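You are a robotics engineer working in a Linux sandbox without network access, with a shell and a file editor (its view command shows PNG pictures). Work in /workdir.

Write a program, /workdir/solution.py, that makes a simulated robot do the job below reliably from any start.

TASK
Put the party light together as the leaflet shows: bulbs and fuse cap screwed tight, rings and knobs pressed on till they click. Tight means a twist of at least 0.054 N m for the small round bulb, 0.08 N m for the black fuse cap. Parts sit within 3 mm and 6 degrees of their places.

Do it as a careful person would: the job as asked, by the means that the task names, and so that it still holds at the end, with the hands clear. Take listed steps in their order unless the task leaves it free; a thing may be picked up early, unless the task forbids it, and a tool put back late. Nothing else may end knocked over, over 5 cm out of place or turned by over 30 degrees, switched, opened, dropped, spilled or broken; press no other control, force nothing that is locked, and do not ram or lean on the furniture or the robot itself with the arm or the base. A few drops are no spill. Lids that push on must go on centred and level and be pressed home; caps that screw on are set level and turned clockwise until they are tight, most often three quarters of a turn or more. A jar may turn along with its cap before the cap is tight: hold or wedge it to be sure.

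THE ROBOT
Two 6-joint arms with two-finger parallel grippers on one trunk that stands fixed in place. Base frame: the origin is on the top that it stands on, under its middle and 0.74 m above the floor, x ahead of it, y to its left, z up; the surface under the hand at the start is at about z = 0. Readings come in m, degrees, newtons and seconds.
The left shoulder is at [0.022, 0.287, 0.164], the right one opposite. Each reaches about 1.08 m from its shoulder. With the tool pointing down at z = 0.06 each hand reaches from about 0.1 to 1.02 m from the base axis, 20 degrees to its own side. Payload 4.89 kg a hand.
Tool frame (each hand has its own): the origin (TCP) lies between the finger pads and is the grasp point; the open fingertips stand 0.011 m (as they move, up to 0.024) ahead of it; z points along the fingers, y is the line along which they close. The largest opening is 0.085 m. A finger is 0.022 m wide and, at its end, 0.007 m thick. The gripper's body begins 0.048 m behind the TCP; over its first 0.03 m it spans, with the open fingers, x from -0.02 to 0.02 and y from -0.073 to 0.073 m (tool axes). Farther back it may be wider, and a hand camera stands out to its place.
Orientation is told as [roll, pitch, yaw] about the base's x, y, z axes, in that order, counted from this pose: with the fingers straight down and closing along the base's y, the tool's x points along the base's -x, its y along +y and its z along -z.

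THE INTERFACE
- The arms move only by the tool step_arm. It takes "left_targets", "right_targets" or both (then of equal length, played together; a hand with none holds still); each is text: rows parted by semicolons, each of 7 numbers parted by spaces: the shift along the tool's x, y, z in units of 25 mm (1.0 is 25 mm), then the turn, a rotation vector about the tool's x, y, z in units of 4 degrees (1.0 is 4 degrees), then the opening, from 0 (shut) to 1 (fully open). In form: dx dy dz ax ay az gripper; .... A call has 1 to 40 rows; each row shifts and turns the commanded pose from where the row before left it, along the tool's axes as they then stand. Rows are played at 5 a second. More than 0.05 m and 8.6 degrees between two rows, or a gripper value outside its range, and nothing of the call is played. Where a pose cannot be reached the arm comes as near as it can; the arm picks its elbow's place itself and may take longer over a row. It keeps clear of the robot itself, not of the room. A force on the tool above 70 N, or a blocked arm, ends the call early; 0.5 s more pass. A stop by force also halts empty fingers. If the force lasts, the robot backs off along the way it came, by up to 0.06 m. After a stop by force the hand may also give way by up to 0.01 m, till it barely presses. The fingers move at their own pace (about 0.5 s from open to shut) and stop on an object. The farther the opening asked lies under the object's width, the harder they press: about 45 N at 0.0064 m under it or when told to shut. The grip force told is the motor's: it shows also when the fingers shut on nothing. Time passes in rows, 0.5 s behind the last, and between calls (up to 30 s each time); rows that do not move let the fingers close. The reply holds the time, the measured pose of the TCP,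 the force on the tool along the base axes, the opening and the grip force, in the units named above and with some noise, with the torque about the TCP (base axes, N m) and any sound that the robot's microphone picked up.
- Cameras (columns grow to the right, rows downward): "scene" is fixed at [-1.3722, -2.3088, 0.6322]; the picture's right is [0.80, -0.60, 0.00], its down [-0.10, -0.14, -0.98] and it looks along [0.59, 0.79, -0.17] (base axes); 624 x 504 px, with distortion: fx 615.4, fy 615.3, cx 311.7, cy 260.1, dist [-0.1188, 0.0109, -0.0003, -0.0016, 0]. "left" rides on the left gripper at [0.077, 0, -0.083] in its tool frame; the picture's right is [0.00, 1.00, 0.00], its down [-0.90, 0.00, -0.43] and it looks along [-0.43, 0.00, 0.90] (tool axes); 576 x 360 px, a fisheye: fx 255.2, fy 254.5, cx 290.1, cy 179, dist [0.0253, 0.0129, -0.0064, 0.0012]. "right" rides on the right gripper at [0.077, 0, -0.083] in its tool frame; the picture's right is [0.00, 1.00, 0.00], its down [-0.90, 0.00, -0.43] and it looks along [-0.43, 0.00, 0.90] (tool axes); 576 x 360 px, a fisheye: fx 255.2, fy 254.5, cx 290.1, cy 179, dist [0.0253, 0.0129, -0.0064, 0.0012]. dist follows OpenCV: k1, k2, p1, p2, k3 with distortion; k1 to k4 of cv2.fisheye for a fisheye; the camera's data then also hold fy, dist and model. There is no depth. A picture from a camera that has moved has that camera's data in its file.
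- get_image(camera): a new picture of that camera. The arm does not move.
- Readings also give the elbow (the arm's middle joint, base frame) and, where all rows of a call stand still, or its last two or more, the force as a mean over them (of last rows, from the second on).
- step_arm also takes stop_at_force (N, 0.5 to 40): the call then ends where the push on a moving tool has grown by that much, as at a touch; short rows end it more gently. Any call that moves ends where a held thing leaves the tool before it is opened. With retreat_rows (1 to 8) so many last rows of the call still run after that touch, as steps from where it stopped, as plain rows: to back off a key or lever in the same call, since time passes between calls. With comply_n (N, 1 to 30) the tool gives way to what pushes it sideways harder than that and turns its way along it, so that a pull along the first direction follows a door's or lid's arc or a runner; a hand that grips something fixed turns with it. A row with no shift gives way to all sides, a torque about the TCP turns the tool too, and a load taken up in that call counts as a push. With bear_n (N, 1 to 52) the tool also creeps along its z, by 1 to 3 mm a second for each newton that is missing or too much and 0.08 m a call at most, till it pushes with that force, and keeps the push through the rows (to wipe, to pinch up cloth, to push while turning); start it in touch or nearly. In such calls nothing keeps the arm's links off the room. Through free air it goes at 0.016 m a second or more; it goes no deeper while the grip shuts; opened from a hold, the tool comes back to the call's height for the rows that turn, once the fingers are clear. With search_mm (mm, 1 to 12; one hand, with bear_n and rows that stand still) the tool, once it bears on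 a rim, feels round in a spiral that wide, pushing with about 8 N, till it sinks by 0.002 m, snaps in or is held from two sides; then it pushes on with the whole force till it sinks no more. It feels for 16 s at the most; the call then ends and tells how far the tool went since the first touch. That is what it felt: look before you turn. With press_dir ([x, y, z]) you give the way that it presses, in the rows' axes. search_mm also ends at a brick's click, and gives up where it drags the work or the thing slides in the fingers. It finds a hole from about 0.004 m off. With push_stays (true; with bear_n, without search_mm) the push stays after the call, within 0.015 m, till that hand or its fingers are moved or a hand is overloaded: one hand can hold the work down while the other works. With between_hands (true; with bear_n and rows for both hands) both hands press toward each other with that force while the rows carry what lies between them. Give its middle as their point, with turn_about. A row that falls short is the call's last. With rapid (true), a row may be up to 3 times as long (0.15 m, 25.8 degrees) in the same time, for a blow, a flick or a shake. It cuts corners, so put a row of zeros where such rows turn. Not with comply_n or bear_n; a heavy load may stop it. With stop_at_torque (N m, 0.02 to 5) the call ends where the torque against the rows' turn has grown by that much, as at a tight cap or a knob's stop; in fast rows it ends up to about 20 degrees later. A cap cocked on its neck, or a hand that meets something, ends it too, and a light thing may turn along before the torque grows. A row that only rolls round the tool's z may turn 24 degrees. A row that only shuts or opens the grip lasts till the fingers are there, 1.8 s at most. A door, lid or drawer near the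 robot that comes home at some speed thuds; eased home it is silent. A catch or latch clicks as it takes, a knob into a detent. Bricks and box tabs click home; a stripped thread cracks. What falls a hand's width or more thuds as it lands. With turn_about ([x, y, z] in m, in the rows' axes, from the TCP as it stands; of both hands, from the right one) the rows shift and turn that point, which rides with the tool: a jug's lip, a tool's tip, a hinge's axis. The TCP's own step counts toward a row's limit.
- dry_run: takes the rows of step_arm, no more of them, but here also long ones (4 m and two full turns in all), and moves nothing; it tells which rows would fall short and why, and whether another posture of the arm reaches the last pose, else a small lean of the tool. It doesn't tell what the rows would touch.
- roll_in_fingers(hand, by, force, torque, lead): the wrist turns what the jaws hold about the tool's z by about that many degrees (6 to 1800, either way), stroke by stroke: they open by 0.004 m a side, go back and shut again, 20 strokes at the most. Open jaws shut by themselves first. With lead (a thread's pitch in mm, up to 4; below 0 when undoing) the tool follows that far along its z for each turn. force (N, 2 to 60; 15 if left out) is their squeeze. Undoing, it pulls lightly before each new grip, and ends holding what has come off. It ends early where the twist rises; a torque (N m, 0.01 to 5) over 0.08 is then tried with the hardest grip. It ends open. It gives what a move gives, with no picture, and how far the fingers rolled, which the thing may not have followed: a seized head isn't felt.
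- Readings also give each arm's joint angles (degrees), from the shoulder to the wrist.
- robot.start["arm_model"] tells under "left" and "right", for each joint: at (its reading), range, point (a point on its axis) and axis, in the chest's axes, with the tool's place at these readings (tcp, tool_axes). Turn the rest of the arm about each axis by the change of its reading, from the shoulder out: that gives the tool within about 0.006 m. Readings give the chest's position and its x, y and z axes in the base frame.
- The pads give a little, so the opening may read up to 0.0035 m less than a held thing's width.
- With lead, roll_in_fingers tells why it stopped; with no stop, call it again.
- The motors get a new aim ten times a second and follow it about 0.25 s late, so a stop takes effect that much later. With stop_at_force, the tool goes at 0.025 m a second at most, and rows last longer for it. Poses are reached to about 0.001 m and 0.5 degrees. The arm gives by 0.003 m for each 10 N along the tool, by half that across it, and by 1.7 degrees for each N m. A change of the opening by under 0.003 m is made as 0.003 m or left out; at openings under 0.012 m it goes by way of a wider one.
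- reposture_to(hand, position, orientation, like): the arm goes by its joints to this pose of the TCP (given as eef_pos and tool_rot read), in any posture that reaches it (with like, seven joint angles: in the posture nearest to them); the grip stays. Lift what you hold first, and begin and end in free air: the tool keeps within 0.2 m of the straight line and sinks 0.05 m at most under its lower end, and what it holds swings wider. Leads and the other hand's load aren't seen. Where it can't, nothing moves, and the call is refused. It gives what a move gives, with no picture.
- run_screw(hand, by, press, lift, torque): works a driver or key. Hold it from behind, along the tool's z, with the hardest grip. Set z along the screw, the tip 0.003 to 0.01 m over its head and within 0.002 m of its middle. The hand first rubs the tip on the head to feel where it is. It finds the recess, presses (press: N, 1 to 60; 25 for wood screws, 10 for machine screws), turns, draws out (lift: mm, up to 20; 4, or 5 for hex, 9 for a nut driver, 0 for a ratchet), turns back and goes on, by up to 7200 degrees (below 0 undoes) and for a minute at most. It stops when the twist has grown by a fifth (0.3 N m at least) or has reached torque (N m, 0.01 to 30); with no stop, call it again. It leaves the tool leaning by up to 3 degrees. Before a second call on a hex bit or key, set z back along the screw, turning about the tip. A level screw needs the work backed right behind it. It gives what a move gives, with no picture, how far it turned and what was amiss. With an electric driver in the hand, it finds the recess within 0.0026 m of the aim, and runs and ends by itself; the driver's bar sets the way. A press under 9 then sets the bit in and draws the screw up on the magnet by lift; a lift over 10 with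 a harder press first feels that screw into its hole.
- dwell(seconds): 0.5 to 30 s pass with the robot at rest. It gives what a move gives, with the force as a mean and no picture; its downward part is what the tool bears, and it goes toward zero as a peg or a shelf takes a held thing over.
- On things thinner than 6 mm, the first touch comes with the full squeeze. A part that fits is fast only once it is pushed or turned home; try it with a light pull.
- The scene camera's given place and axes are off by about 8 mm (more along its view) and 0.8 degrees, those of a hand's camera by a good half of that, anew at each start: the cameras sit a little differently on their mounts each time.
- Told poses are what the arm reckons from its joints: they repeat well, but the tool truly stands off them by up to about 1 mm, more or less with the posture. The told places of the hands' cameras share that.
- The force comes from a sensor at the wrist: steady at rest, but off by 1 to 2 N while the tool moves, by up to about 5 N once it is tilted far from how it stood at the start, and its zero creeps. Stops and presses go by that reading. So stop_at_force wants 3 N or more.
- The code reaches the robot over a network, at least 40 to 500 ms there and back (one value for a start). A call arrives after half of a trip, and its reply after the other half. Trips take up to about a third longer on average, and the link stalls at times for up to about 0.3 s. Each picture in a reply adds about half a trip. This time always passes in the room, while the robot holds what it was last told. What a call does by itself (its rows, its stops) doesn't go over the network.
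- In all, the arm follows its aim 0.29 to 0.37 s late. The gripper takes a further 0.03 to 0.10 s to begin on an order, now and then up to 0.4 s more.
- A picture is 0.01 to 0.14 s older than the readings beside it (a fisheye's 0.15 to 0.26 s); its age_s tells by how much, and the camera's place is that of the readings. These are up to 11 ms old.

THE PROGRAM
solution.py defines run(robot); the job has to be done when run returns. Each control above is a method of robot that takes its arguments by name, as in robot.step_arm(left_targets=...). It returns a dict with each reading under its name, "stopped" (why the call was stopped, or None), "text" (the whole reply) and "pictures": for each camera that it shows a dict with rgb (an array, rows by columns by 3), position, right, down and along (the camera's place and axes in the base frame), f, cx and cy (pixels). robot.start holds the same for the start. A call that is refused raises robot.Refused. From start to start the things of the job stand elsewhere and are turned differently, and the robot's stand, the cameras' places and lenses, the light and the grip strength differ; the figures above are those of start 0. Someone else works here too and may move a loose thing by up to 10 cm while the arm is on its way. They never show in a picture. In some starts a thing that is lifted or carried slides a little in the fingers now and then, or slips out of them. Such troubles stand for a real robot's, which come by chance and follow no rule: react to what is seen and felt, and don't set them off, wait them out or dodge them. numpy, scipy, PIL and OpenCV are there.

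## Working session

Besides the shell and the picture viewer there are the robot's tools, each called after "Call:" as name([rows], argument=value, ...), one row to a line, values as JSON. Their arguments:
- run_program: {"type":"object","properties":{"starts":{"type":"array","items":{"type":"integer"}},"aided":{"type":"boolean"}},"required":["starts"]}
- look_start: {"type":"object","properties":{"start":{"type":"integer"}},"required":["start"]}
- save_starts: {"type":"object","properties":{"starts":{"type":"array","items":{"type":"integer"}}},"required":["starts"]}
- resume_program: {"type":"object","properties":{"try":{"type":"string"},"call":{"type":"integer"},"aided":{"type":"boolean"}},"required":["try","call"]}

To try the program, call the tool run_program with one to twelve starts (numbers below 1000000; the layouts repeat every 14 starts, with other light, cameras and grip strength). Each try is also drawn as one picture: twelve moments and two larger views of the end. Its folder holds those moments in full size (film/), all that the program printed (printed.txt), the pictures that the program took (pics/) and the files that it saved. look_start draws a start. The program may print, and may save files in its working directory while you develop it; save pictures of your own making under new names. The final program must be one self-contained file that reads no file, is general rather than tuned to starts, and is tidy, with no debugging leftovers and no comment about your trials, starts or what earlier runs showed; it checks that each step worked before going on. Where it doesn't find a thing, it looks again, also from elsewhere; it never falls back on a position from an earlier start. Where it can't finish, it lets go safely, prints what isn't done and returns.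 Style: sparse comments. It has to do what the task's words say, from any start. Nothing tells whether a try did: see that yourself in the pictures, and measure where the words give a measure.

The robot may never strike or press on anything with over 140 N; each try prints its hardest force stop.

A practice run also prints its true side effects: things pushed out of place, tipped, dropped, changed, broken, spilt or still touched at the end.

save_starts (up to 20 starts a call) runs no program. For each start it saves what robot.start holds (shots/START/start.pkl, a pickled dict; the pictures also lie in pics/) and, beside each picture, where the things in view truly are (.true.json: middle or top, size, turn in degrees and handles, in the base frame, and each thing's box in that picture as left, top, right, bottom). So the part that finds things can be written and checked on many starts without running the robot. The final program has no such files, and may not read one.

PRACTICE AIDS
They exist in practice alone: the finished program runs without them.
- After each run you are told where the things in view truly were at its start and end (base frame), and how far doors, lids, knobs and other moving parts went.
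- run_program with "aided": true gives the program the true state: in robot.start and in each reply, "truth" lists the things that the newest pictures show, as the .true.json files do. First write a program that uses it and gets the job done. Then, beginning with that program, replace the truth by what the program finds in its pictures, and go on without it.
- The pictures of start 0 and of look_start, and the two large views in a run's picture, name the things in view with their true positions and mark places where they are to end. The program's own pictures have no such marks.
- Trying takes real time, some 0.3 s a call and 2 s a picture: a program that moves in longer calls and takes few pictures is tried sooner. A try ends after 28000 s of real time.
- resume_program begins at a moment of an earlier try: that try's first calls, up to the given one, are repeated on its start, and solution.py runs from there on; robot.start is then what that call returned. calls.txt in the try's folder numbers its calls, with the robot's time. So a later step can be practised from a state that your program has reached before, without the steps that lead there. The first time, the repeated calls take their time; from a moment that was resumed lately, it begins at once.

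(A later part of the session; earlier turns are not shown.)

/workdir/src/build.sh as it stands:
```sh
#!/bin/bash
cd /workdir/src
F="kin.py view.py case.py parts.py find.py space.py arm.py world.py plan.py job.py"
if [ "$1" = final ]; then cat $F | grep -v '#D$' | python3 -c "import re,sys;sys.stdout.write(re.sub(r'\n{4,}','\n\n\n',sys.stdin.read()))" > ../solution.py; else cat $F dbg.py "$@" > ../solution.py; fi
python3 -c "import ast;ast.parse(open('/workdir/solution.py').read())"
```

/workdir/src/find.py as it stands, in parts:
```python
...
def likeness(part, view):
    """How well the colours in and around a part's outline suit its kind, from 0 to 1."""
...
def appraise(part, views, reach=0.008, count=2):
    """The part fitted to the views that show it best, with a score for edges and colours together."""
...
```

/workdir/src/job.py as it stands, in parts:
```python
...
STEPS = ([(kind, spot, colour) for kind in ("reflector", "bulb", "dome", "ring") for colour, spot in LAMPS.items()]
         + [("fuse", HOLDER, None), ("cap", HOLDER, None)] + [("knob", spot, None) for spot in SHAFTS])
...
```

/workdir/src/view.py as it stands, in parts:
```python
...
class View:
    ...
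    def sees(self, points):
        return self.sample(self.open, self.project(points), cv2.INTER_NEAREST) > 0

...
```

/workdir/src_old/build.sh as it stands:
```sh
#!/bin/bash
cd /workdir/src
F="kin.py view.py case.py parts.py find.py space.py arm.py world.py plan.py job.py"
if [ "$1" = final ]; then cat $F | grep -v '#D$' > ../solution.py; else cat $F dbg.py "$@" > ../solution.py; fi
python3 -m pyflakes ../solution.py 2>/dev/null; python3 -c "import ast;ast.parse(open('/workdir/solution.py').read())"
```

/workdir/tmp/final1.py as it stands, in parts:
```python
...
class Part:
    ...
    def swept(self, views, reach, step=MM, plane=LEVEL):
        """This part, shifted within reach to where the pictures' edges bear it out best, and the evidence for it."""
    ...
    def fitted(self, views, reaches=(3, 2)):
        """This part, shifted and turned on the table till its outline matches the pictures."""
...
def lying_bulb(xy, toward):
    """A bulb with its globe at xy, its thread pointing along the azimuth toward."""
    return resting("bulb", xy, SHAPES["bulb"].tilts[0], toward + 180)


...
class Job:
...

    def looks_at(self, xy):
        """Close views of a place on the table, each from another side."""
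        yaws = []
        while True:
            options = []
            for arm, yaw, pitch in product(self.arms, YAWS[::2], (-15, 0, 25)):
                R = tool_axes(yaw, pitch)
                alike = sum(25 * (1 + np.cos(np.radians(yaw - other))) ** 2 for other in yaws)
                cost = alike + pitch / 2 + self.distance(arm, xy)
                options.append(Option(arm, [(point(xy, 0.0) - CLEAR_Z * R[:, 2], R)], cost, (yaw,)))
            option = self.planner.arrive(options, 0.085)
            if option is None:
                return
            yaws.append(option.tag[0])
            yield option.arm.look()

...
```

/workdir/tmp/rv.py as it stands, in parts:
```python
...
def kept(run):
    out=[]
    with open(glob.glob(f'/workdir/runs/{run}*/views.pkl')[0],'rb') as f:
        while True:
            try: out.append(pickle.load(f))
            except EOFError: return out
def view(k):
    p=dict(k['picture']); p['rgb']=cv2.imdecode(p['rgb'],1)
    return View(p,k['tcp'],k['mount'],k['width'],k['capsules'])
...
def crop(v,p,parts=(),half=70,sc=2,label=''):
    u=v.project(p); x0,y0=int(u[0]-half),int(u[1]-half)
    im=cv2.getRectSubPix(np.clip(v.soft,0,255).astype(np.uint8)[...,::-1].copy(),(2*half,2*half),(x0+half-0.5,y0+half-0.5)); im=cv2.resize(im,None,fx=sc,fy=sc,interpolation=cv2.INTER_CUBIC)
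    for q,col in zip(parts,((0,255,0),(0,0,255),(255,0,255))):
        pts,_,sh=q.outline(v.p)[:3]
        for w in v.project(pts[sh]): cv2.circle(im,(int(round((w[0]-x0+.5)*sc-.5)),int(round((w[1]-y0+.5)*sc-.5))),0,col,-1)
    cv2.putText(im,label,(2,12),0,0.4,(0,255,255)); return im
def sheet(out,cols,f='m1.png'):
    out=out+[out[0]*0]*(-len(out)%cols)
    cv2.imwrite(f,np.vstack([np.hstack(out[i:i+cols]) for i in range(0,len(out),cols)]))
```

Call:
run_program(starts=[186,187,188,189,190,191,192,193,194,195,196,197])

```text
start 186: the program ran to its end; ended at 1649 s after 721 calls; force stops 0; side effects: none; picture: runs/039_start186/film.png
truly, at the start (base frame, m): party light case middle [0.305, 0.14, 0.039], turned -90.0 degrees; lamp reflector middle [0.179, 0.659, 0.007], turned -177.0 degrees; red lamp dome middle [0.422, 0.569, 0.026], turned 158.0 degrees; lamp reflector middle [0.16, 0.253, 0.007], turned -108.0 degrees; yellow lamp dome middle [0.307, 0.681, 0.026], turned 94.0 degrees; lamp reflector middle [0.26, 0.395, 0.007], turned -19.0 degrees; green lamp dome middle [0.226, 0.511, 0.026], turned 91.0 degrees; lamp reflector middle [0.441, 0.318, 0.007], turned 7.0 degrees; blue lamp dome middle [0.328, 0.491, 0.026], turned -57.0 degrees; cartridge fuse middle [0.255, -0.292, 0.021], turned -83.0 degrees; small round bulb middle [0.434, 0.144, 0.01], turned -138.0 degrees; chrome dome ring middle [0.357, -0.181, 0.007], turned 58.0 degrees; small round bulb middle [0.434, -0.066, 0.01], turned 115.0 degrees; chrome dome ring middle [0.121, -0.015, 0.007], turned 160.0 degrees; small round bulb middle [0.226, -0.366, 0.01], turned 120.0 degrees; chrome dome ring middle [0.476, -0.248, 0.007], turned -34.0 degrees
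truly, at the end (base frame, m): party light case middle [0.305, 0.14, 0.039], turned -90.0 degrees; red lamp dome middle [0.334, 0.272, 0.09], turned 173.0 degrees; yellow lamp dome middle [0.334, 0.183, 0.09], turned 4.0 degrees; green lamp dome middle [0.333, 0.096, 0.09], turned 1.0 degrees; blue lamp dome middle [0.332, 0.008, 0.09], turned -147.0 degrees; chrome dome ring middle [0.333, 0.184, 0.065], turned 88.0 degrees; chrome dome ring middle [0.332, 0.008, 0.065], turned 145.0 degrees; chrome dome ring middle [0.333, 0.272, 0.065], turned 26.0 degrees; chrome dome ring middle [0.332, 0.096, 0.065], turned 167.0 degrees; cream control knob middle [0.26, 0.272, 0.069], turned -107.0 degrees; cream control knob middle [0.26, 0.2, 0.069], turned 138.0 degrees; black fuse cap middle [0.259, 0.008, 0.084], turned 169.0 degrees; insulating tape middle [0.6, -0.39, 0.01], turned -90.0 degrees

start 187: the program ran to its end; ended at 1657 s after 699 calls; force stops 0; side effects: none; picture: runs/039_start187/film.png
truly, at the start (base frame, m): party light case middle [0.28, 0.13, 0.039], turned -90.0 degrees; lamp reflector middle [0.437, 0.265, 0.007], turned -152.0 degrees; red lamp dome middle [0.198, 0.539, 0.026], turned -125.0 degrees; lamp reflector middle [0.147, 0.317, 0.007], turned -18.0 degrees; yellow lamp dome middle [0.339, 0.424, 0.026], turned -147.0 degrees; lamp reflector middle [0.304, 0.557, 0.007], turned 101.0 degrees; green lamp dome middle [0.415, 0.666, 0.026], turned -145.0 degrees; lamp reflector middle [0.245, 0.66, 0.007], turned 172.0 degrees; blue lamp dome middle [0.426, 0.439, 0.026], turned 172.0 degrees; cartridge fuse middle [0.228, -0.329, 0.021], turned -94.0 degrees; small round bulb middle [0.356, -0.336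, 0.01], turned -93.0 degrees; chrome dome ring middle [0.121, -0.098, 0.007], turned 103.0 degrees; small round bulb middle [0.086, -0.007, 0.01], turned 113.0 degrees; chrome dome ring middle [0.347, -0.133, 0.007], turned -102.0 degrees; small round bulb middle [0.432, -0.309, 0.01], turned -114.0 degrees; chrome dome ring middle [0.095, 0.079, 0.007], turned -169.0 degrees
truly, at the end (base frame, m): party light case middle [0.28, 0.13, 0.039], turned -90.0 degrees; red lamp dome middle [0.308, 0.261, 0.09], turned -113.0 degrees; yellow lamp dome middle [0.308, 0.174, 0.09], turned -177.0 degrees; green lamp dome middle [0.308, 0.087, 0.09], turned 142.0 degrees; blue lamp dome middle [0.307, -0.002, 0.09], turned 97.0 degrees; chrome dome ring middle [0.308, 0.174, 0.065], turned 102.0 degrees; chrome dome ring middle [0.307, 0.086, 0.065], turned -176.0 degrees; chrome dome ring middle [0.308, 0.262, 0.065], turned -48.0 degrees; chrome dome ring middle [0.306, -0.002, 0.065], turned 169.0 degrees; cream control knob middle [0.235, 0.263, 0.069], turned -136.0 degrees; cream control knob middle [0.235, 0.191, 0.069], turned -172.0 degrees; black fuse cap middle [0.233, -0.001, 0.084], turned 18.0 degrees; wire basket middle [0.6, 0.58, 0.075], turned -86.0 degrees

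start 188: the program ran to its end; ended at 2180 s after 892 calls; force stops 0; side effects: none; picture: runs/039_start188/film.png
truly, at the start (base frame, m): party light case middle [0.305, 0.14, 0.039], turned -90.0 degrees; lamp reflector middle [0.18, 0.184, 0.007], turned -155.0 degrees; red lamp dome middle [0.357, 0.407, 0.026], turned -106.0 degrees; lamp reflector middle [0.068, 0.305, 0.007], turned -91.0 degrees; yellow lamp dome middle [0.425, 0.506, 0.026], turned 27.0 degrees; lamp reflector middle [0.177, 0.109, 0.007], turned -65.0 degrees; green lamp dome middle [0.185, 0.508, 0.026], turned 95.0 degrees; lamp reflector middle [0.177, 0.423, 0.007], turned -144.0 degrees; blue lamp dome middle [0.326, 0.582, 0.026], turned 12.0 degrees; small round bulb middle [0.178, 0.033, 0.01], turned -45.0 degrees; chrome dome ring middle [0.447, 0.082, 0.007], turned 114.0 degrees; small round bulb middle [0.374, -0.155, 0.01], turned -108.0 degrees; chrome dome ring middle [0.383, -0.225, 0.007], turned -79.0 degrees; small round bulb middle [0.473, -0.207, 0.01], turned 135.0 degrees; chrome dome ring middle [0.444, -0.123, 0.007], turned 15.0 degrees; small round bulb middle [0.16, -0.32, 0.01], turned -121.0 degrees
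truly, at the end (base frame, m): party light case middle [0.305, 0.14, 0.039], turned -90.0 degrees; red lamp dome middle [0.333, 0.272, 0.09], turned -91.0 degrees; yellow lamp dome middle [0.333, 0.184, 0.09], turned 12.0 degrees; green lamp dome middle [0.332, 0.097, 0.09], turned 5.0 degrees; blue lamp dome middle [0.332, 0.009, 0.09], turned -93.0 degrees; chrome dome ring middle [0.332, 0.272, 0.065], turned -172.0 degrees; chrome dome ring middle [0.332, 0.096, 0.065], turned -139.0 degrees; chrome dome ring middle [0.332, 0.008, 0.065], turned 30.0 degrees; chrome dome ring middle [0.332, 0.184, 0.065], turned 43.0 degrees; cream control knob middle [0.259, 0.2, 0.069], turned 154.0 degrees; cream control knob middle [0.259, 0.272, 0.069], turned -170.0 degrees; black fuse cap middle [0.259, 0.008, 0.084], turned -13.0 degrees

start 189: the program ran to its end; ended at 1700 s after 748 calls; force stops 0; side effects: none; picture: runs/039_start189/film.png
truly, at the start (base frame, m): party light case middle [0.281, 0.017, 0.039], turned 169.0 degrees; lamp reflector middle [0.195, 0.396, 0.007], turned 150.0 degrees; red lamp dome middle [0.365, 0.329, 0.026], turned 118.0 degrees; lamp reflector middle [0.186, 0.47, 0.007], turned -55.0 degrees; yellow lamp dome middle [0.374, 0.224, 0.026], turned 62.0 degrees; lamp reflector middle [0.217, 0.173, 0.007], turned 107.0 degrees; green lamp dome middle [0.427, 0.436, 0.026], turned 92.0 degrees; lamp reflector middle [0.445, 0.373, 0.007], turned -174.0 degrees; blue lamp dome middle [0.291, 0.225, 0.026], turned 20.0 degrees; cartridge fuse middle [0.223, -0.341, 0.021], turned -90.0 degrees; small round bulb middle [0.351, -0.499, 0.01], turned -112.0 degrees; chrome dome ring middle [0.508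, -0.26, 0.007], turned -101.0 degrees; small round bulb middle [0.31, -0.173, 0.01], turned -51.0 degrees; chrome dome ring middle [0.249, -0.439, 0.007], turned -24.0 degrees; small round bulb middle [0.39, -0.385, 0.01], turned 2.0 degrees; chrome dome ring middle [0.034, -0.095, 0.007], turned 166.0 degrees
truly, at the end (base frame, m): party light case middle [0.281, 0.018, 0.039], turned 169.0 degrees; red lamp dome middle [0.406, -0.034, 0.09], turned 88.0 degrees; yellow lamp dome middle [0.319, -0.018, 0.09], turned 2.0 degrees; green lamp dome middle [0.233, -0.001, 0.09], turned -43.0 degrees; blue lamp dome middle [0.146, 0.016, 0.09], turned -22.0 degrees; cartridge fuse middle [0.16, 0.087, 0.074], turned -75.0 degrees; chrome dome ring middle [0.405, -0.034, 0.065], turned -131.0 degrees; chrome dome ring middle [0.319, -0.017, 0.065], turned 66.0 degrees; chrome dome ring middle [0.146, 0.016, 0.065], turned -168.0 degrees; chrome dome ring middle [0.233, 0.0, 0.065], turned 95.0 degrees; cream control knob middle [0.419, 0.038, 0.069], turned -172.0 degrees; cream control knob middle [0.349, 0.051, 0.069], turned 16.0 degrees; black fuse cap middle [0.16, 0.088, 0.084], turned 151.0 degrees; insulating tape middle [0.6, -0.49, 0.01], turned -90.0 degrees; dish soap middle [0.65, -0.38, 0.113], turned -102.0 degrees

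start 190: the program ran to its end; ended at 1647 s after 670 calls; force stops 0; side effects: none; picture: runs/039_start190/film.png
truly, at the start (base frame, m): party light case middle [0.288, -0.012, 0.039], turned -92.0 degrees; lamp reflector middle [0.399, 0.306, 0.007], turned -175.0 degrees; red lamp dome middle [0.399, 0.474, 0.026], turned 86.0 degrees; lamp reflector middle [0.266, 0.304, 0.007], turned 178.0 degrees; yellow lamp dome middle [0.019, 0.151, 0.026], turned -148.0 degrees; lamp reflector middle [0.306, 0.224, 0.007], turned -150.0 degrees; green lamp dome middle [0.215, 0.411, 0.026], turned 98.0 degrees; lamp reflector middle [0.155, 0.089, 0.007], turned 123.0 degrees; blue lamp dome middle [0.434, 0.014, 0.026], turned -166.0 degrees; cartridge fuse middle [0.183, -0.446, 0.021], turned -81.0 degrees; small round bulb middle [0.384, -0.432, 0.01], turned -175.0 degrees; chrome dome ring middle [0.307, -0.266, 0.007], turned -91.0 degrees; small round bulb middle [0.272, -0.436, 0.01], turned 51.0 degrees; chrome dome ring middle [0.503, -0.286, 0.007], turned -80.0 degrees; small round bulb middle [0.137, -0.029, 0.01], turned -10.0 degrees; chrome dome ring middle [0.41, -0.26, 0.007], turned -82.0 degrees
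truly, at the end (base frame, m): party light case middle [0.287, -0.011, 0.039], turned -92.0 degrees; lamp reflector middle [0.312, -0.056, 0.071], turned 110.0 degrees; red lamp dome middle [0.32, 0.12, 0.09], turned -169.0 degrees; yellow lamp dome middle [0.316, 0.032, 0.09], turned -118.0 degrees; green lamp dome middle [0.312, -0.056, 0.09], turned -72.0 degrees; lamp reflector middle [0.308, -0.144, 0.071], turned 92.0 degrees; blue lamp dome middle [0.308, -0.144, 0.09], turned 179.0 degrees; chrome dome ring middle [0.308, -0.144, 0.065], turned -76.0 degrees; chrome dome ring middle [0.319, 0.12, 0.065], turned 39.0 degrees; small round bulb middle [0.308, -0.144, 0.085], turned -39.0 degrees; chrome dome ring middle [0.315, 0.032, 0.065], turned -35.0 degrees; small round bulb middle [0.312, -0.056, 0.085], turned 75.0 degrees; cream control knob middle [0.246, 0.123, 0.069], turned 134.0 degrees; cream control knob middle [0.243, 0.051, 0.069], turned 53.0 degrees; black fuse cap middle [0.235, -0.141, 0.084], turned 144.0 degrees; insulating tape middle [0.6, -0.54, 0.01], turned -90.0 degrees

start 191: the program ran to its end; ended at 1992 s after 795 calls; force stops 0; side effects: none; picture: runs/039_start191/film.png
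truly, at the start (base frame, m): party light case middle [0.305, 0.14, 0.039], turned -90.0 degrees; lamp reflector middle [0.294, 0.515, 0.007], turned -39.0 degrees; red lamp dome middle [0.422, 0.6, 0.026], turned 69.0 degrees; lamp reflector middle [0.428, 0.461, 0.007], turned 104.0 degrees; yellow lamp dome middle [0.333, 0.408, 0.026], turned -70.0 degrees; lamp reflector middle [0.112, 0.232, 0.007], turned -29.0 degrees; green lamp dome middle [0.131, 0.578, 0.026], turned -80.0 degrees; lamp reflector middle [0.17, 0.385, 0.007], turned 73.0 degrees; blue lamp dome middle [0.442, 0.277, 0.026], turned 95.0 degrees; cartridge fuse middle [0.216, -0.309, 0.021], turned -91.0 degrees; small round bulb middle [0.096, 0.153, 0.01], turned 177.0 degrees; chrome dome ring middle [0.585, -0.135, 0.007], turned 73.0 degrees; small round bulb middle [0.335, -0.27, 0.01], turned 148.0 degrees; chrome dome ring middle [0.452, -0.129, 0.007], turned -122.0 degrees; small round bulb middle [0.071, 0.093, 0.01], turned -23.0 degrees; chrome dome ring middle [0.328, -0.125, 0.007], turned -154.0 degrees
truly, at the end (base frame, m): party light case middle [0.305, 0.14, 0.039], turned -90.0 degrees; red lamp dome middle [0.333, 0.272, 0.09], turned 84.0 degrees; yellow lamp dome middle [0.332, 0.184, 0.09], turned -113.0 degrees; green lamp dome middle [0.332, 0.097, 0.09], turned 178.0 degrees; blue lamp dome middle [0.332, 0.008, 0.09], turned 62.0 degrees; chrome dome ring middle [0.333, 0.272, 0.065], turned 115.0 degrees; chrome dome ring middle [0.332, 0.008, 0.065], turned -111.0 degrees; chrome dome ring middle [0.332, 0.096, 0.065], turned 130.0 degrees; chrome dome ring middle [0.332, 0.184, 0.065], turned -62.0 degrees; cream control knob middle [0.259, 0.2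, 0.069], turned 113.0 degrees; cream control knob middle [0.26, 0.272, 0.069], turned -124.0 degrees; black fuse cap middle [0.259, 0.008, 0.084], turned -113.0 degrees

start 192: the program ran to its end; ended at 1678 s after 742 calls; force stops 0; side effects: none; picture: runs/039_start192/film.png
truly, at the start (base frame, m): party light case middle [0.316, 0.11, 0.039], turned -91.0 degrees; lamp reflector middle [0.072, 0.207, 0.007], turned -97.0 degrees; red lamp dome middle [0.23, 0.464, 0.026], turned 47.0 degrees; lamp reflector middle [0.219, 0.363, 0.007], turned -112.0 degrees; yellow lamp dome middle [0.038, 0.293, 0.026], turned 95.0 degrees; lamp reflector middle [0.337, 0.363, 0.007], turned 70.0 degrees; green lamp dome middle [0.411, 0.504, 0.026], turned 60.0 degrees; lamp reflector middle [0.239, 0.537, 0.007], turned 86.0 degrees; blue lamp dome middle [0.461, 0.118, 0.026], turned -40.0 degrees; cartridge fuse middle [0.225, -0.34, 0.021], turned -90.0 degrees; small round bulb middle [0.289, -0.27, 0.01], turned 80.0 degrees; chrome dome ring middle [0.146, 0.12, 0.007], turned -91.0 degrees; small round bulb middle [0.315, -0.362, 0.01], turned 43.0 degrees; chrome dome ring middle [0.52, -0.177, 0.007], turned 11.0 degrees; chrome dome ring middle [0.308, -0.146, 0.007], turned 100.0 degrees; small round bulb middle [0.115, -0.038, 0.01], turned 110.0 degrees
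truly, at the end (base frame, m): party light case middle [0.317, 0.109, 0.039], turned -91.0 degrees; red lamp dome middle [0.347, 0.24, 0.09], turned 77.0 degrees; yellow lamp dome middle [0.345, 0.152, 0.09], turned 64.0 degrees; green lamp dome middle [0.343, 0.065, 0.09], turned 0.0 degrees; blue lamp dome middle [0.341, -0.023, 0.09], turned -55.0 degrees; cartridge fuse middle [0.267, -0.022, 0.074], turned 30.0 degrees; chrome dome ring middle [0.345, 0.152, 0.065], turned -5.0 degrees; chrome dome ring middle [0.347, 0.24, 0.065], turned 56.0 degrees; chrome dome ring middle [0.343, 0.064, 0.065], turned 11.0 degrees; chrome dome ring middle [0.341, -0.024, 0.065], turned 147.0 degrees; cream control knob middle [0.274, 0.242, 0.069], turned 167.0 degrees; cream control knob middle [0.272, 0.17, 0.069], turned -92.0 degrees; black fuse cap middle [0.268, -0.022, 0.084], turned 77.0 degrees

start 193: the program ran to its end; ended at 1648 s after 684 calls; force stops 0; side effects: none; picture: runs/039_start193/film.png
truly, at the start (base frame, m): party light case middle [0.305, 0.04, 0.039], turned -90.0 degrees; lamp reflector middle [0.46, 0.058, 0.007], turned -103.0 degrees; red lamp dome middle [0.323, 0.492, 0.026], turned 80.0 degrees; lamp reflector middle [0.032, 0.281, 0.007], turned -35.0 degrees; yellow lamp dome middle [0.408, 0.344, 0.026], turned 171.0 degrees; lamp reflector middle [0.207, 0.485, 0.007], turned 9.0 degrees; green lamp dome middle [0.458, 0.153, 0.026], turned -120.0 degrees; lamp reflector middle [0.451, 0.258, 0.007], turned 102.0 degrees; blue lamp dome middle [0.14, 0.273, 0.026], turned 43.0 degrees; cartridge fuse middle [0.218, -0.381, 0.021], turned -88.0 degrees; small round bulb middle [0.501, -0.336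, 0.01], turned 10.0 degrees; chrome dome ring middle [0.146, 0.006, 0.007], turned -127.0 degrees; small round bulb middle [0.391, -0.331, 0.01], turned 52.0 degrees; chrome dome ring middle [0.306, -0.227, 0.007], turned -54.0 degrees; small round bulb middle [0.498, -0.399, 0.01], turned -56.0 degrees; chrome dome ring middle [0.406, -0.235, 0.007], turned 151.0 degrees
truly, at the end (base frame, m): party light case middle [0.305, 0.04, 0.039], turned -91.0 degrees; red lamp dome middle [0.334, 0.171, 0.09], turned 80.0 degrees; yellow lamp dome middle [0.333, 0.083, 0.09], turned 140.0 degrees; green lamp dome middle [0.332, -0.004, 0.09], turned 165.0 degrees; blue lamp dome middle [0.331, -0.092, 0.09], turned -62.0 degrees; cartridge fuse middle [0.257, -0.092, 0.074], turned 32.0 degrees; chrome dome ring middle [0.333, 0.171, 0.065], turned -52.0 degrees; chrome dome ring middle [0.331, -0.093, 0.065], turned -39.0 degrees; chrome dome ring middle [0.331, -0.005, 0.065], turned 106.0 degrees; chrome dome ring middle [0.332, 0.083, 0.065], turned 106.0 degrees; cream control knob middle [0.26, 0.172, 0.069], turned 91.0 degrees; cream control knob middle [0.26, 0.1, 0.069], turned 84.0 degrees; black fuse cap middle [0.258, -0.092, 0.084], turned 125.0 degrees; insulating tape middle [0.6, -0.49, 0.01], turned -90.0 degrees; dish soap middle [0.65, -0.38, 0.113], turned -102.0 degrees

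start 194: the program ran to its end; ended at 1656 s after 781 calls; force stops 0; side effects: none; picture: runs/039_start194/film.png
truly, at the start (base frame, m): party light case middle [0.296, 0.047, 0.039], turned -91.0 degrees; lamp reflector middle [0.339, 0.361, 0.007], turned 163.0 degrees; red lamp dome middle [0.273, 0.451, 0.026], turned -89.0 degrees; yellow lamp dome middle [0.468, 0.208, 0.026], turned -92.0 degrees; lamp reflector middle [0.193, 0.397, 0.007], turned 155.0 degrees; green lamp dome middle [0.174, 0.52, 0.026], turned 137.0 degrees; lamp reflector middle [0.154, 0.09, 0.007], turned -84.0 degrees; blue lamp dome middle [0.431, 0.468, 0.026], turned 11.0 degrees; cartridge fuse middle [0.223, -0.395, 0.021], turned -91.0 degrees; small round bulb middle [0.452, -0.008, 0.01], turned 88.0 degrees; chrome dome ring middle [0.361, -0.25, 0.007], turned -17.0 degrees; small round bulb middle [0.53, -0.326, 0.01], turned 5.0 degrees; chrome dome ring middle [0.448, -0.512, 0.007], turned -101.0 degrees; small round bulb middle [0.118, 0.026, 0.01], turned 14.0 degrees; chrome dome ring middle [0.496, -0.234, 0.007], turned 139.0 degrees; small round bulb middle [0.089, -0.282, 0.01], turned 11.0 degrees
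truly, at the end (base frame, m): party light case middle [0.295, 0.048, 0.039], turned -91.0 degrees; red lamp dome middle [0.324, 0.179, 0.09], turned -59.0 degrees; yellow lamp dome middle [0.323, 0.091, 0.09], turned -58.0 degrees; green lamp dome middle [0.322, 0.004, 0.09], turned 35.0 degrees; blue lamp dome middle [0.32, -0.084, 0.09], turned -64.0 degrees; chrome dome ring middle [0.321, 0.003, 0.065], turned -62.0 degrees; chrome dome ring middle [0.324, 0.179, 0.065], turned -18.0 degrees; chrome dome ring middle [0.32, -0.085, 0.065], turned 169.0 degrees; chrome dome ring middle [0.322, 0.091, 0.065], turned -126.0 degrees; cream control knob middle [0.25, 0.108, 0.069], turned 3.0 degrees; cream control knob middle [0.251, 0.18, 0.069], turned -41.0 degrees; black fuse cap middle [0.247, -0.084, 0.084], turned 62.0 degrees; wire basket middle [0.6, 0.48, 0.075], turned -86.0 degrees

start 195: the program ran to its end; ended at 1677 s after 688 calls; force stops 0; side effects: none; picture: runs/039_start195/film.png
truly, at the start (base frame, m): party light case middle [0.305, 0.14, 0.039], turned -90.0 degrees; lamp reflector middle [0.294, 0.393, 0.007], turned -156.0 degrees; red lamp dome middle [0.149, 0.256, 0.026], turned 106.0 degrees; lamp reflector middle [0.176, 0.167, 0.007], turned -56.0 degrees; yellow lamp dome middle [0.372, 0.56, 0.026], turned 19.0 degrees; green lamp dome middle [0.305, 0.643, 0.026], turned -94.0 degrees; lamp reflector middle [0.388, 0.452, 0.007], turned 78.0 degrees; blue lamp dome middle [0.408, 0.372, 0.026], turned 150.0 degrees; cartridge fuse middle [0.278, -0.311, 0.021], turned -80.0 degrees; small round bulb middle [0.126, -0.192, 0.01], turned -142.0 degrees; chrome dome ring middle [0.519, -0.279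, 0.007], turned -25.0 degrees; small round bulb middle [0.06, -0.099, 0.01], turned -72.0 degrees; chrome dome ring middle [0.377, -0.172, 0.007], turned -84.0 degrees; small round bulb middle [0.145, -0.039, 0.01], turned 135.0 degrees; chrome dome ring middle [0.149, 0.071, 0.007], turned -132.0 degrees; small round bulb middle [0.349, -0.267, 0.01], turned -147.0 degrees
truly, at the end (base frame, m): party light case middle [0.305, 0.14, 0.039], turned -90.0 degrees; red lamp dome middle [0.332, 0.272, 0.09], turned 106.0 degrees; yellow lamp dome middle [0.332, 0.183, 0.09], turned 5.0 degrees; green lamp dome middle [0.332, 0.096, 0.09], turned 116.0 degrees; blue lamp dome middle [0.331, 0.008, 0.09], turned 89.0 degrees; chrome dome ring middle [0.332, 0.272, 0.065], turned 37.0 degrees; chrome dome ring middle [0.332, 0.184, 0.065], turned -54.0 degrees; chrome dome ring middle [0.331, 0.008, 0.065], turned -131.0 degrees; chrome dome ring middle [0.331, 0.096, 0.065], turned 123.0 degrees; cream control knob middle [0.259, 0.2, 0.069], turned 133.0 degrees; cream control knob middle [0.259, 0.272, 0.069], turned 75.0 degrees; black fuse cap middle [0.258, 0.008, 0.084], turned 180.0 degrees; insulating tape middle [0.6, -0.39, 0.01], turned -90.0 degrees

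start 196: the program ran to its end; ended at 1277 s after 536 calls; force stops 0; side effects: none; picture: runs/039_start196/film.png
truly, at the start (base frame, m): party light case middle [0.353, -0.007, 0.039], turned -91.0 degrees; lamp reflector middle [0.296, 0.43, 0.007], turned -86.0 degrees; red lamp dome middle [0.013, 0.198, 0.026], turned -86.0 degrees; lamp reflector middle [0.151, 0.114, 0.007], turned 126.0 degrees; yellow lamp dome middle [0.398, 0.278, 0.026], turned -11.0 degrees; lamp reflector middle [0.222, 0.222, 0.007], turned -121.0 degrees; green lamp dome middle [0.193, 0.348, 0.026], turned -37.0 degrees; lamp reflector middle [0.348, 0.359, 0.007], turned 133.0 degrees; blue lamp dome middle [0.311, 0.266, 0.026], turned 170.0 degrees; cartridge fuse middle [0.228, -0.436, 0.021], turned -90.0 degrees; small round bulb middle [0.218, -0.045, 0.01], turned -107.0 degrees; chrome dome ring middle [0.162, 0.036, 0.007], turned -94.0 degrees; small round bulb middle [0.348, -0.246, 0.01], turned -153.0 degrees; small round bulb middle [0.145, -0.526, 0.01], turned 56.0 degrees; chrome dome ring middle [0.358, -0.503, 0.007], turned -81.0 degrees; small round bulb middle [0.157, -0.326, 0.01], turned 144.0 degrees
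truly, at the end (base frame, m): party light case middle [0.353, -0.006, 0.039], turned -91.0 degrees; lamp reflector middle [0.382, 0.125, 0.071], turned 153.0 degrees; red lamp dome middle [0.013, 0.198, 0.026], turned -86.0 degrees; lamp reflector middle [0.377, -0.138, 0.071], turned 125.0 degrees; yellow lamp dome middle [0.398, 0.278, 0.026], turned -11.0 degrees; lamp reflector middle [0.379, -0.051, 0.071], turned 134.0 degrees; green lamp dome middle [0.193, 0.348, 0.026], turned -37.0 degrees; lamp reflector middle [0.38, 0.038, 0.071], turned 133.0 degrees; blue lamp dome middle [0.311, 0.266, 0.026], turned 170.0 degrees; cartridge fuse middle [0.228, -0.436, 0.021], turned -90.0 degrees; small round bulb middle [0.382, 0.125, 0.085], turned 169.0 degrees; chrome dome ring middle [0.162, 0.036, 0.007], turned -94.0 degrees; small round bulb middle [0.381, 0.037, 0.085], turned 136.0 degrees; small round bulb middle [0.145, -0.526, 0.01], turned 56.0 degrees; chrome dome ring middle [0.358, -0.503, 0.007], turned -81.0 degrees; small round bulb middle [0.379, -0.051, 0.085], turned 21.0 degrees
Stopped: no bulb is to be found. Not done: blue bulb, red dome, yellow dome, green dome, blue dome, red ring, yellow ring, green ring, blue ring, fuse, cap, knob, knob

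start 197: the program ran to its end; ended at 1822 s after 736 calls; force stops 0; side effects: none; picture: runs/039_start197/film.png
truly, at the start (base frame, m): party light case middle [0.229, 0.139, 0.039], turned 1.0 degrees; lamp reflector middle [0.4, 0.588, 0.007], turned -132.0 degrees; red lamp dome middle [0.317, 0.35, 0.026], turned 106.0 degrees; lamp reflector middle [0.269, 0.494, 0.007], turned -24.0 degrees; yellow lamp dome middle [0.309, 0.646, 0.026], turned -16.0 degrees; lamp reflector middle [0.191, 0.386, 0.007], turned -3.0 degrees; green lamp dome middle [0.211, 0.565, 0.026], turned 100.0 degrees; lamp reflector middle [0.122, 0.314, 0.007], turned 150.0 degrees; blue lamp dome middle [0.403, 0.355, 0.026], turned -87.0 degrees; cartridge fuse middle [0.163, -0.259, 0.021], turned -94.0 degrees; small round bulb middle [0.406, -0.138, 0.01], turned 171.0 degrees; chrome dome ring middle [0.563, -0.234, 0.007], turned 164.0 degrees; small round bulb middle [0.413, -0.01, 0.01], turned -160.0 degrees; chrome dome ring middle [0.298, -0.33, 0.007], turned 1.0 degrees; small round bulb middle [0.592, -0.153, 0.01], turned 76.0 degrees; chrome dome ring middle [0.303, -0.073, 0.007], turned -164.0 degrees
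truly, at the end (base frame, m): party light case middle [0.228, 0.139, 0.039], turned 1.0 degrees; red lamp dome middle [0.096, 0.164, 0.09], turned -164.0 degrees; yellow lamp dome middle [0.185, 0.166, 0.09], turned 45.0 degrees; green lamp dome middle [0.272, 0.167, 0.09], turned -80.0 degrees; blue lamp dome middle [0.36, 0.168, 0.09], turned -131.0 degrees; chrome dome ring middle [0.36, 0.168, 0.065], turned -152.0 degrees; chrome dome ring middle [0.272, 0.167, 0.065], turned 6.0 degrees; chrome dome ring middle [0.096, 0.165, 0.065], turned -15.0 degrees; chrome dome ring middle [0.184, 0.166, 0.065], turned -140.0 degrees; cream control knob middle [0.169, 0.093, 0.069], turned 137.0 degrees; cream control knob middle [0.097, 0.092, 0.069], turned -61.0 degrees; black fuse cap middle [0.361, 0.095, 0.084], turned -65.0 degrees; insulating tape middle [0.6, -0.39, 0.01], turned -90.0 degrees
```

```bash
cd /workdir; cmp solution.py tmp/final1.py && echo same; ls runs | tail -3; ls runs/039_start196 runs/039_start196/pics | head -20; ls runs/039_start196/pics | wc -l; for r in 038_start182 032_start168 028_start140; do echo $r; sed -n 3p runs/$r/notes.txt | grep -o "bulb([^ ]*" | tr '\n' ' '; echo; grep -A8 "take bulb \[ 0.1[345].* -0.5" runs/$r/notes.txt | grep -v "   dry\| pic " | cut -c1-150; done
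```

```text
same
039_start195
039_start196
039_start197
runs/039_start196:
calls.txt
film
film.png
pics
printed.txt
solution.py

runs/039_start196/pics:
000_left.json
000_left.png
000_right.json
000_right.png
000_scene.json
000_scene.png
003_left.json
003_left.png
004_right.json
004_right.png
007_left.json
278
038_start182
bulb(0.21,-0.04)0.73 bulb(0.16,-0.32)0.70 bulb(0.34,-0.24)0.67 bulb(0.15,-0.53)0.44 
take bulb [ 0.146 -0.531  0.012] right (0, 40)
   glance [(array([ 7. , -0.1]), np.float64(0.84))]
   confirm [ 0.2 -0. ] 0.2 0.87 0.81
   grip 0.0248 19.5
   case [-0.1  0.2  0.4 -1.7] 0.93
032_start168
bulb(0.21,-0.04)0.79 bulb(0.34,-0.24)0.75 bulb(0.16,-0.32)0.64 bulb(0.15,-0.53)0.36 
take bulb [ 0.153 -0.531  0.012] right (0, 40)
   glance [(array([-0.3,  0.8]), np.float64(0.93))]
   confirm [0.2 0. ] 0.0 0.89 0.85
   grip 0.0248 29.6
   case [ 0.5 -0.5 -0.6 -0.5] 0.99
028_start140
bulb(0.21,-0.04)0.71 bulb(0.34,-0.24)0.68 bulb(0.16,-0.32)0.57 
take bulb [ 0.153 -0.531  0.012] right (0, 40)
   glance [(array([-0.5,  0.2]), np.float64(0.86))]
   confirm [0.4 0.1] 0.3 0.87 0.80
   grip 0.0249 19.6
   case [ 0.1  0.1 -0.4  0.4] 0.91
```

View /workdir/runs/039_start196/film.png

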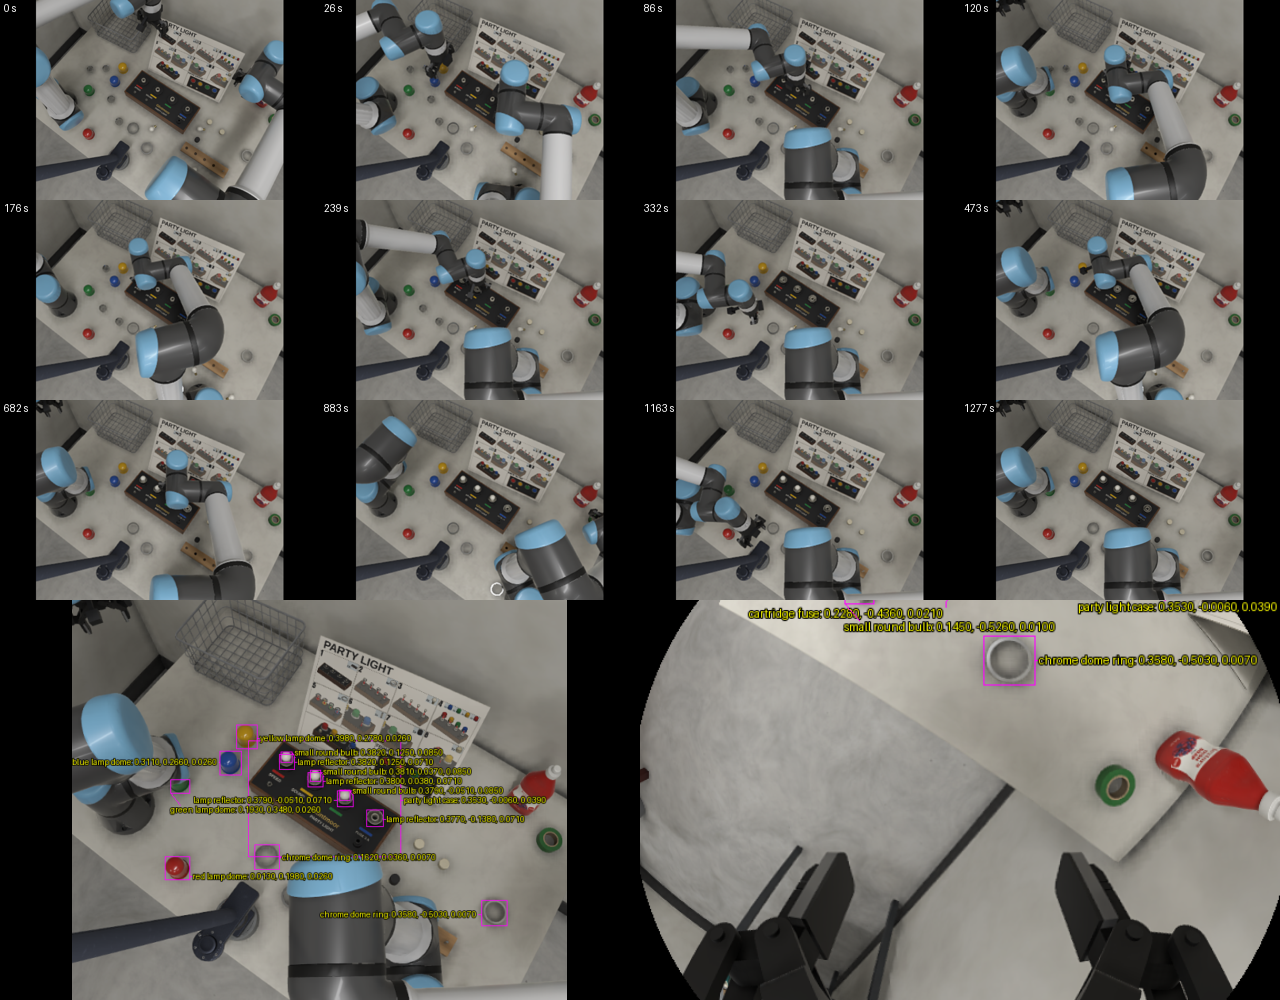

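```bash
cd /workdir/src; cat > x6.py <<'E'

STEPS[:] = [s for s in STEPS if s[0] in ('reflector', 'bulb')]
E
./build.sh x6.py
```

```text
(no output)
```

Call:
run_program(starts=[196], aided=true)

```text
start 196: the program ran to its end; ended at 1305 s after 787 calls; force stops 0; side effects: none; picture: runs/040_start196/film.png
truly, at the start (base frame, m): party light case middle [0.353, -0.007, 0.039], turned -91.0 degrees; lamp reflector middle [0.296, 0.43, 0.007], turned -86.0 degrees; red lamp dome middle [0.013, 0.198, 0.026], turned -86.0 degrees; lamp reflector middle [0.151, 0.114, 0.007], turned 126.0 degrees; yellow lamp dome middle [0.398, 0.278, 0.026], turned -11.0 degrees; lamp reflector middle [0.222, 0.222, 0.007], turned -121.0 degrees; green lamp dome middle [0.193, 0.348, 0.026], turned -37.0 degrees; lamp reflector middle [0.348, 0.359, 0.007], turned 133.0 degrees; blue lamp dome middle [0.311, 0.266, 0.026], turned 170.0 degrees; cartridge fuse middle [0.228, -0.436, 0.021], turned -90.0 degrees; small round bulb middle [0.218, -0.045, 0.01], turned -107.0 degrees; chrome dome ring middle [0.162, 0.036, 0.007], turned -94.0 degrees; small round bulb middle [0.348, -0.246, 0.01], turned -153.0 degrees; small round bulb middle [0.145, -0.526, 0.01], turned 56.0 degrees; chrome dome ring middle [0.358, -0.503, 0.007], turned -81.0 degrees; small round bulb middle [0.157, -0.326, 0.01], turned 144.0 degrees
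truly, at the end (base frame, m): party light case middle [0.354, -0.006, 0.039], turned -91.0 degrees; lamp reflector middle [0.382, 0.037, 0.071], turned -131.0 degrees; red lamp dome middle [0.013, 0.198, 0.026], turned -86.0 degrees; lamp reflector middle [0.378, -0.139, 0.071], turned 125.0 degrees; yellow lamp dome middle [0.398, 0.278, 0.026], turned -11.0 degrees; lamp reflector middle [0.384, 0.125, 0.071], turned 120.0 degrees; green lamp dome middle [0.193, 0.348, 0.026], turned -37.0 degrees; lamp reflector middle [0.38, -0.051, 0.071], turned 88.0 degrees; blue lamp dome middle [0.311, 0.266, 0.026], turned 170.0 degrees; cartridge fuse middle [0.228, -0.436, 0.021], turned -90.0 degrees; small round bulb middle [0.382, 0.037, 0.085], turned 138.0 degrees; chrome dome ring middle [0.162, 0.036, 0.007], turned -94.0 degrees; small round bulb middle [0.384, 0.125, 0.085], turned 168.0 degrees; small round bulb middle [0.145, -0.526, 0.01], turned 56.0 degrees; chrome dome ring middle [0.358, -0.503, 0.007], turned -81.0 degrees; small round bulb middle [0.379, -0.051, 0.085], turned 77.0 degrees
Stopped: no bulb is to be found. Not done: blue bulb
left 1 sim 1305.1 real 1309
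```

```bash
cd /workdir; cp tmp/final1.py solution.py; sed -n 3p runs/040_start196/notes.txt | cut -c1-800; sed -n '/== bulb blue/,$p' runs/040_start196/notes.txt | grep -v "   dry" | cut -c1-700 | sed 's/^ *//; s/search bulb at //; s/ looks_at//' | tr '\n' '|' | cut -c1-4000
```

```text
fuse(0.23,-0.44)0.50 blue dome(0.31,0.27)0.96 yellow dome(0.40,0.28)0.94 knob(0.39,-0.34)0.89 ring(0.16,0.04)0.88 ring(0.36,-0.50)0.87 cap(0.29,-0.26)0.86 knob(0.40,-0.26)0.86 red dome(0.01,0.20)0.85 green dome(0.19,0.35)0.82 bulb(0.34,-0.24)0.74 ring(0.04,-0.30)0.73 bulb(0.21,-0.04)0.70 reflector(0.22,0.22)0.66 bulb(0.16,-0.32)0.66 reflector(0.30,0.43)0.61 reflector(0.35,0.36)0.60 reflector(0.15,0.11)0.55 ring(0.12,-0.08)0.51 reflector(0.16,-0.53)0.37 doubts 17 news []
== bulb blue t=707.9 call 246|[ 0.1582136  -0.53192107]|pic 83|[ 0.14  -0.656]|pic 84|[0.076 0.016]|pic 85|[0.468 0.744]|pic 86|[0.156 0.392]|pic 87|[-0.06  0.04]|pic 88|[ 0.14 -0.36]|pic 89|[ 0.588 -0.544]|pic 90|[-0.044 -0.4  ]|pic 91|[-0.044  0.408]|pic 92|[0.068 0.632]|pic 93|[ 0.524 -0.24 ]|pic 94|[-0.036  0.2  ]|pic 95|[0.092 0.512]|pic 96|[0.14  0.472]|pic 97|[0.444 0.672]|pic 98|[0.532 0.624]|pic 99|calibration left [    1.4     2.1     1.4     0.3     3.9    -4.3   355.     -6.7    58.  -1592.    849.3]|calibration right [   -4.7     3.9     7.7    -3.1    -0.7     0.4   353.2    -6.6    58.  -1593.6   819.7]|ring(-0.05,0.04)0.26 fuse(0.23,-0.44)0.50 yellow dome(0.40,0.28)0.97 blue dome(0.31,0.27)0.93 knob(0.40,-0.26)0.92 cap(0.29,-0.26)0.90 ring(0.16,0.04)0.89 ring(0.36,-0.50)0.89 green dome(0.19,0.35)0.89 knob(0.39,-0.34)0.87 red dome(0.02,0.20)0.86 ring(0.04,-0.30)0.78 ring(0.12,-0.08)0.51 reflector(0.16,-0.53)0.37 cap(0.31,0.18)0.32 cap(0.13,-0.66)0.19 cap(0.44,-0.17)0.08 doubts 19 news [[0.15000000596046448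, -0.3499999940395355], [0.05999999865889549, -0.30000001192092896]]|[ 0.148 -0.348]|pic 122|[ 0.064 -0.298]|pic 123|[-0.04870234  0.03552583]|pic 124|[ 0.15779106 -0.53249376]|pic 125|[0.31178784 0.17884793]|pic 126|[ 0.12978766 -0.66238891]|pic 127|[ 0.43879163 -0.1724674 ]|pic 128|[0.076 0.016]|pic 129|[-0.044 -0.4  ]|pic 130|[0.468 0.752]|[0.156 0.4  ]|pic 131|[ 0.588 -0.544]|pic 132|[ 0.14 -0.36]|pic 133|[-0.044  0.408]|pic 134|[0.548 0.64 ]|pic 135|[0.068 0.632]|pic 136|[-0.036  0.2  ]|pic 137|[-0.012  0.352]|pic 138|[ 0.532 -0.248]|pic 139|[0.092 0.512]|pic 140|[0.14  0.472]|pic 141|
```

```bash
cd /workdir/tmp; cat > b3.py <<'E'
from rv import *
K=kept('040_start196')
P=np.array([0.151,-0.531,0.012])
out=[]
for k in K:
    v=view(k)
    if v.sees(P[None])[0] and len(out)<24:
        b=appraise(lying_bulb(P[:2],146),[v])
        fit=lying_bulb(P[:2],146).swept([v],0.008)[0].fitted([v])
        out.append(crop(v,P,[fit],half=40,sc=2,label=f"{k['n']} {np.linalg.norm(v.p-P):.2f} {b.score:.2f} e{fit.score:.2f} l{likeness(fit,v):.1f}"))
sheet(out,6)
E
python3 b3.py
```

```text
(no output)
```

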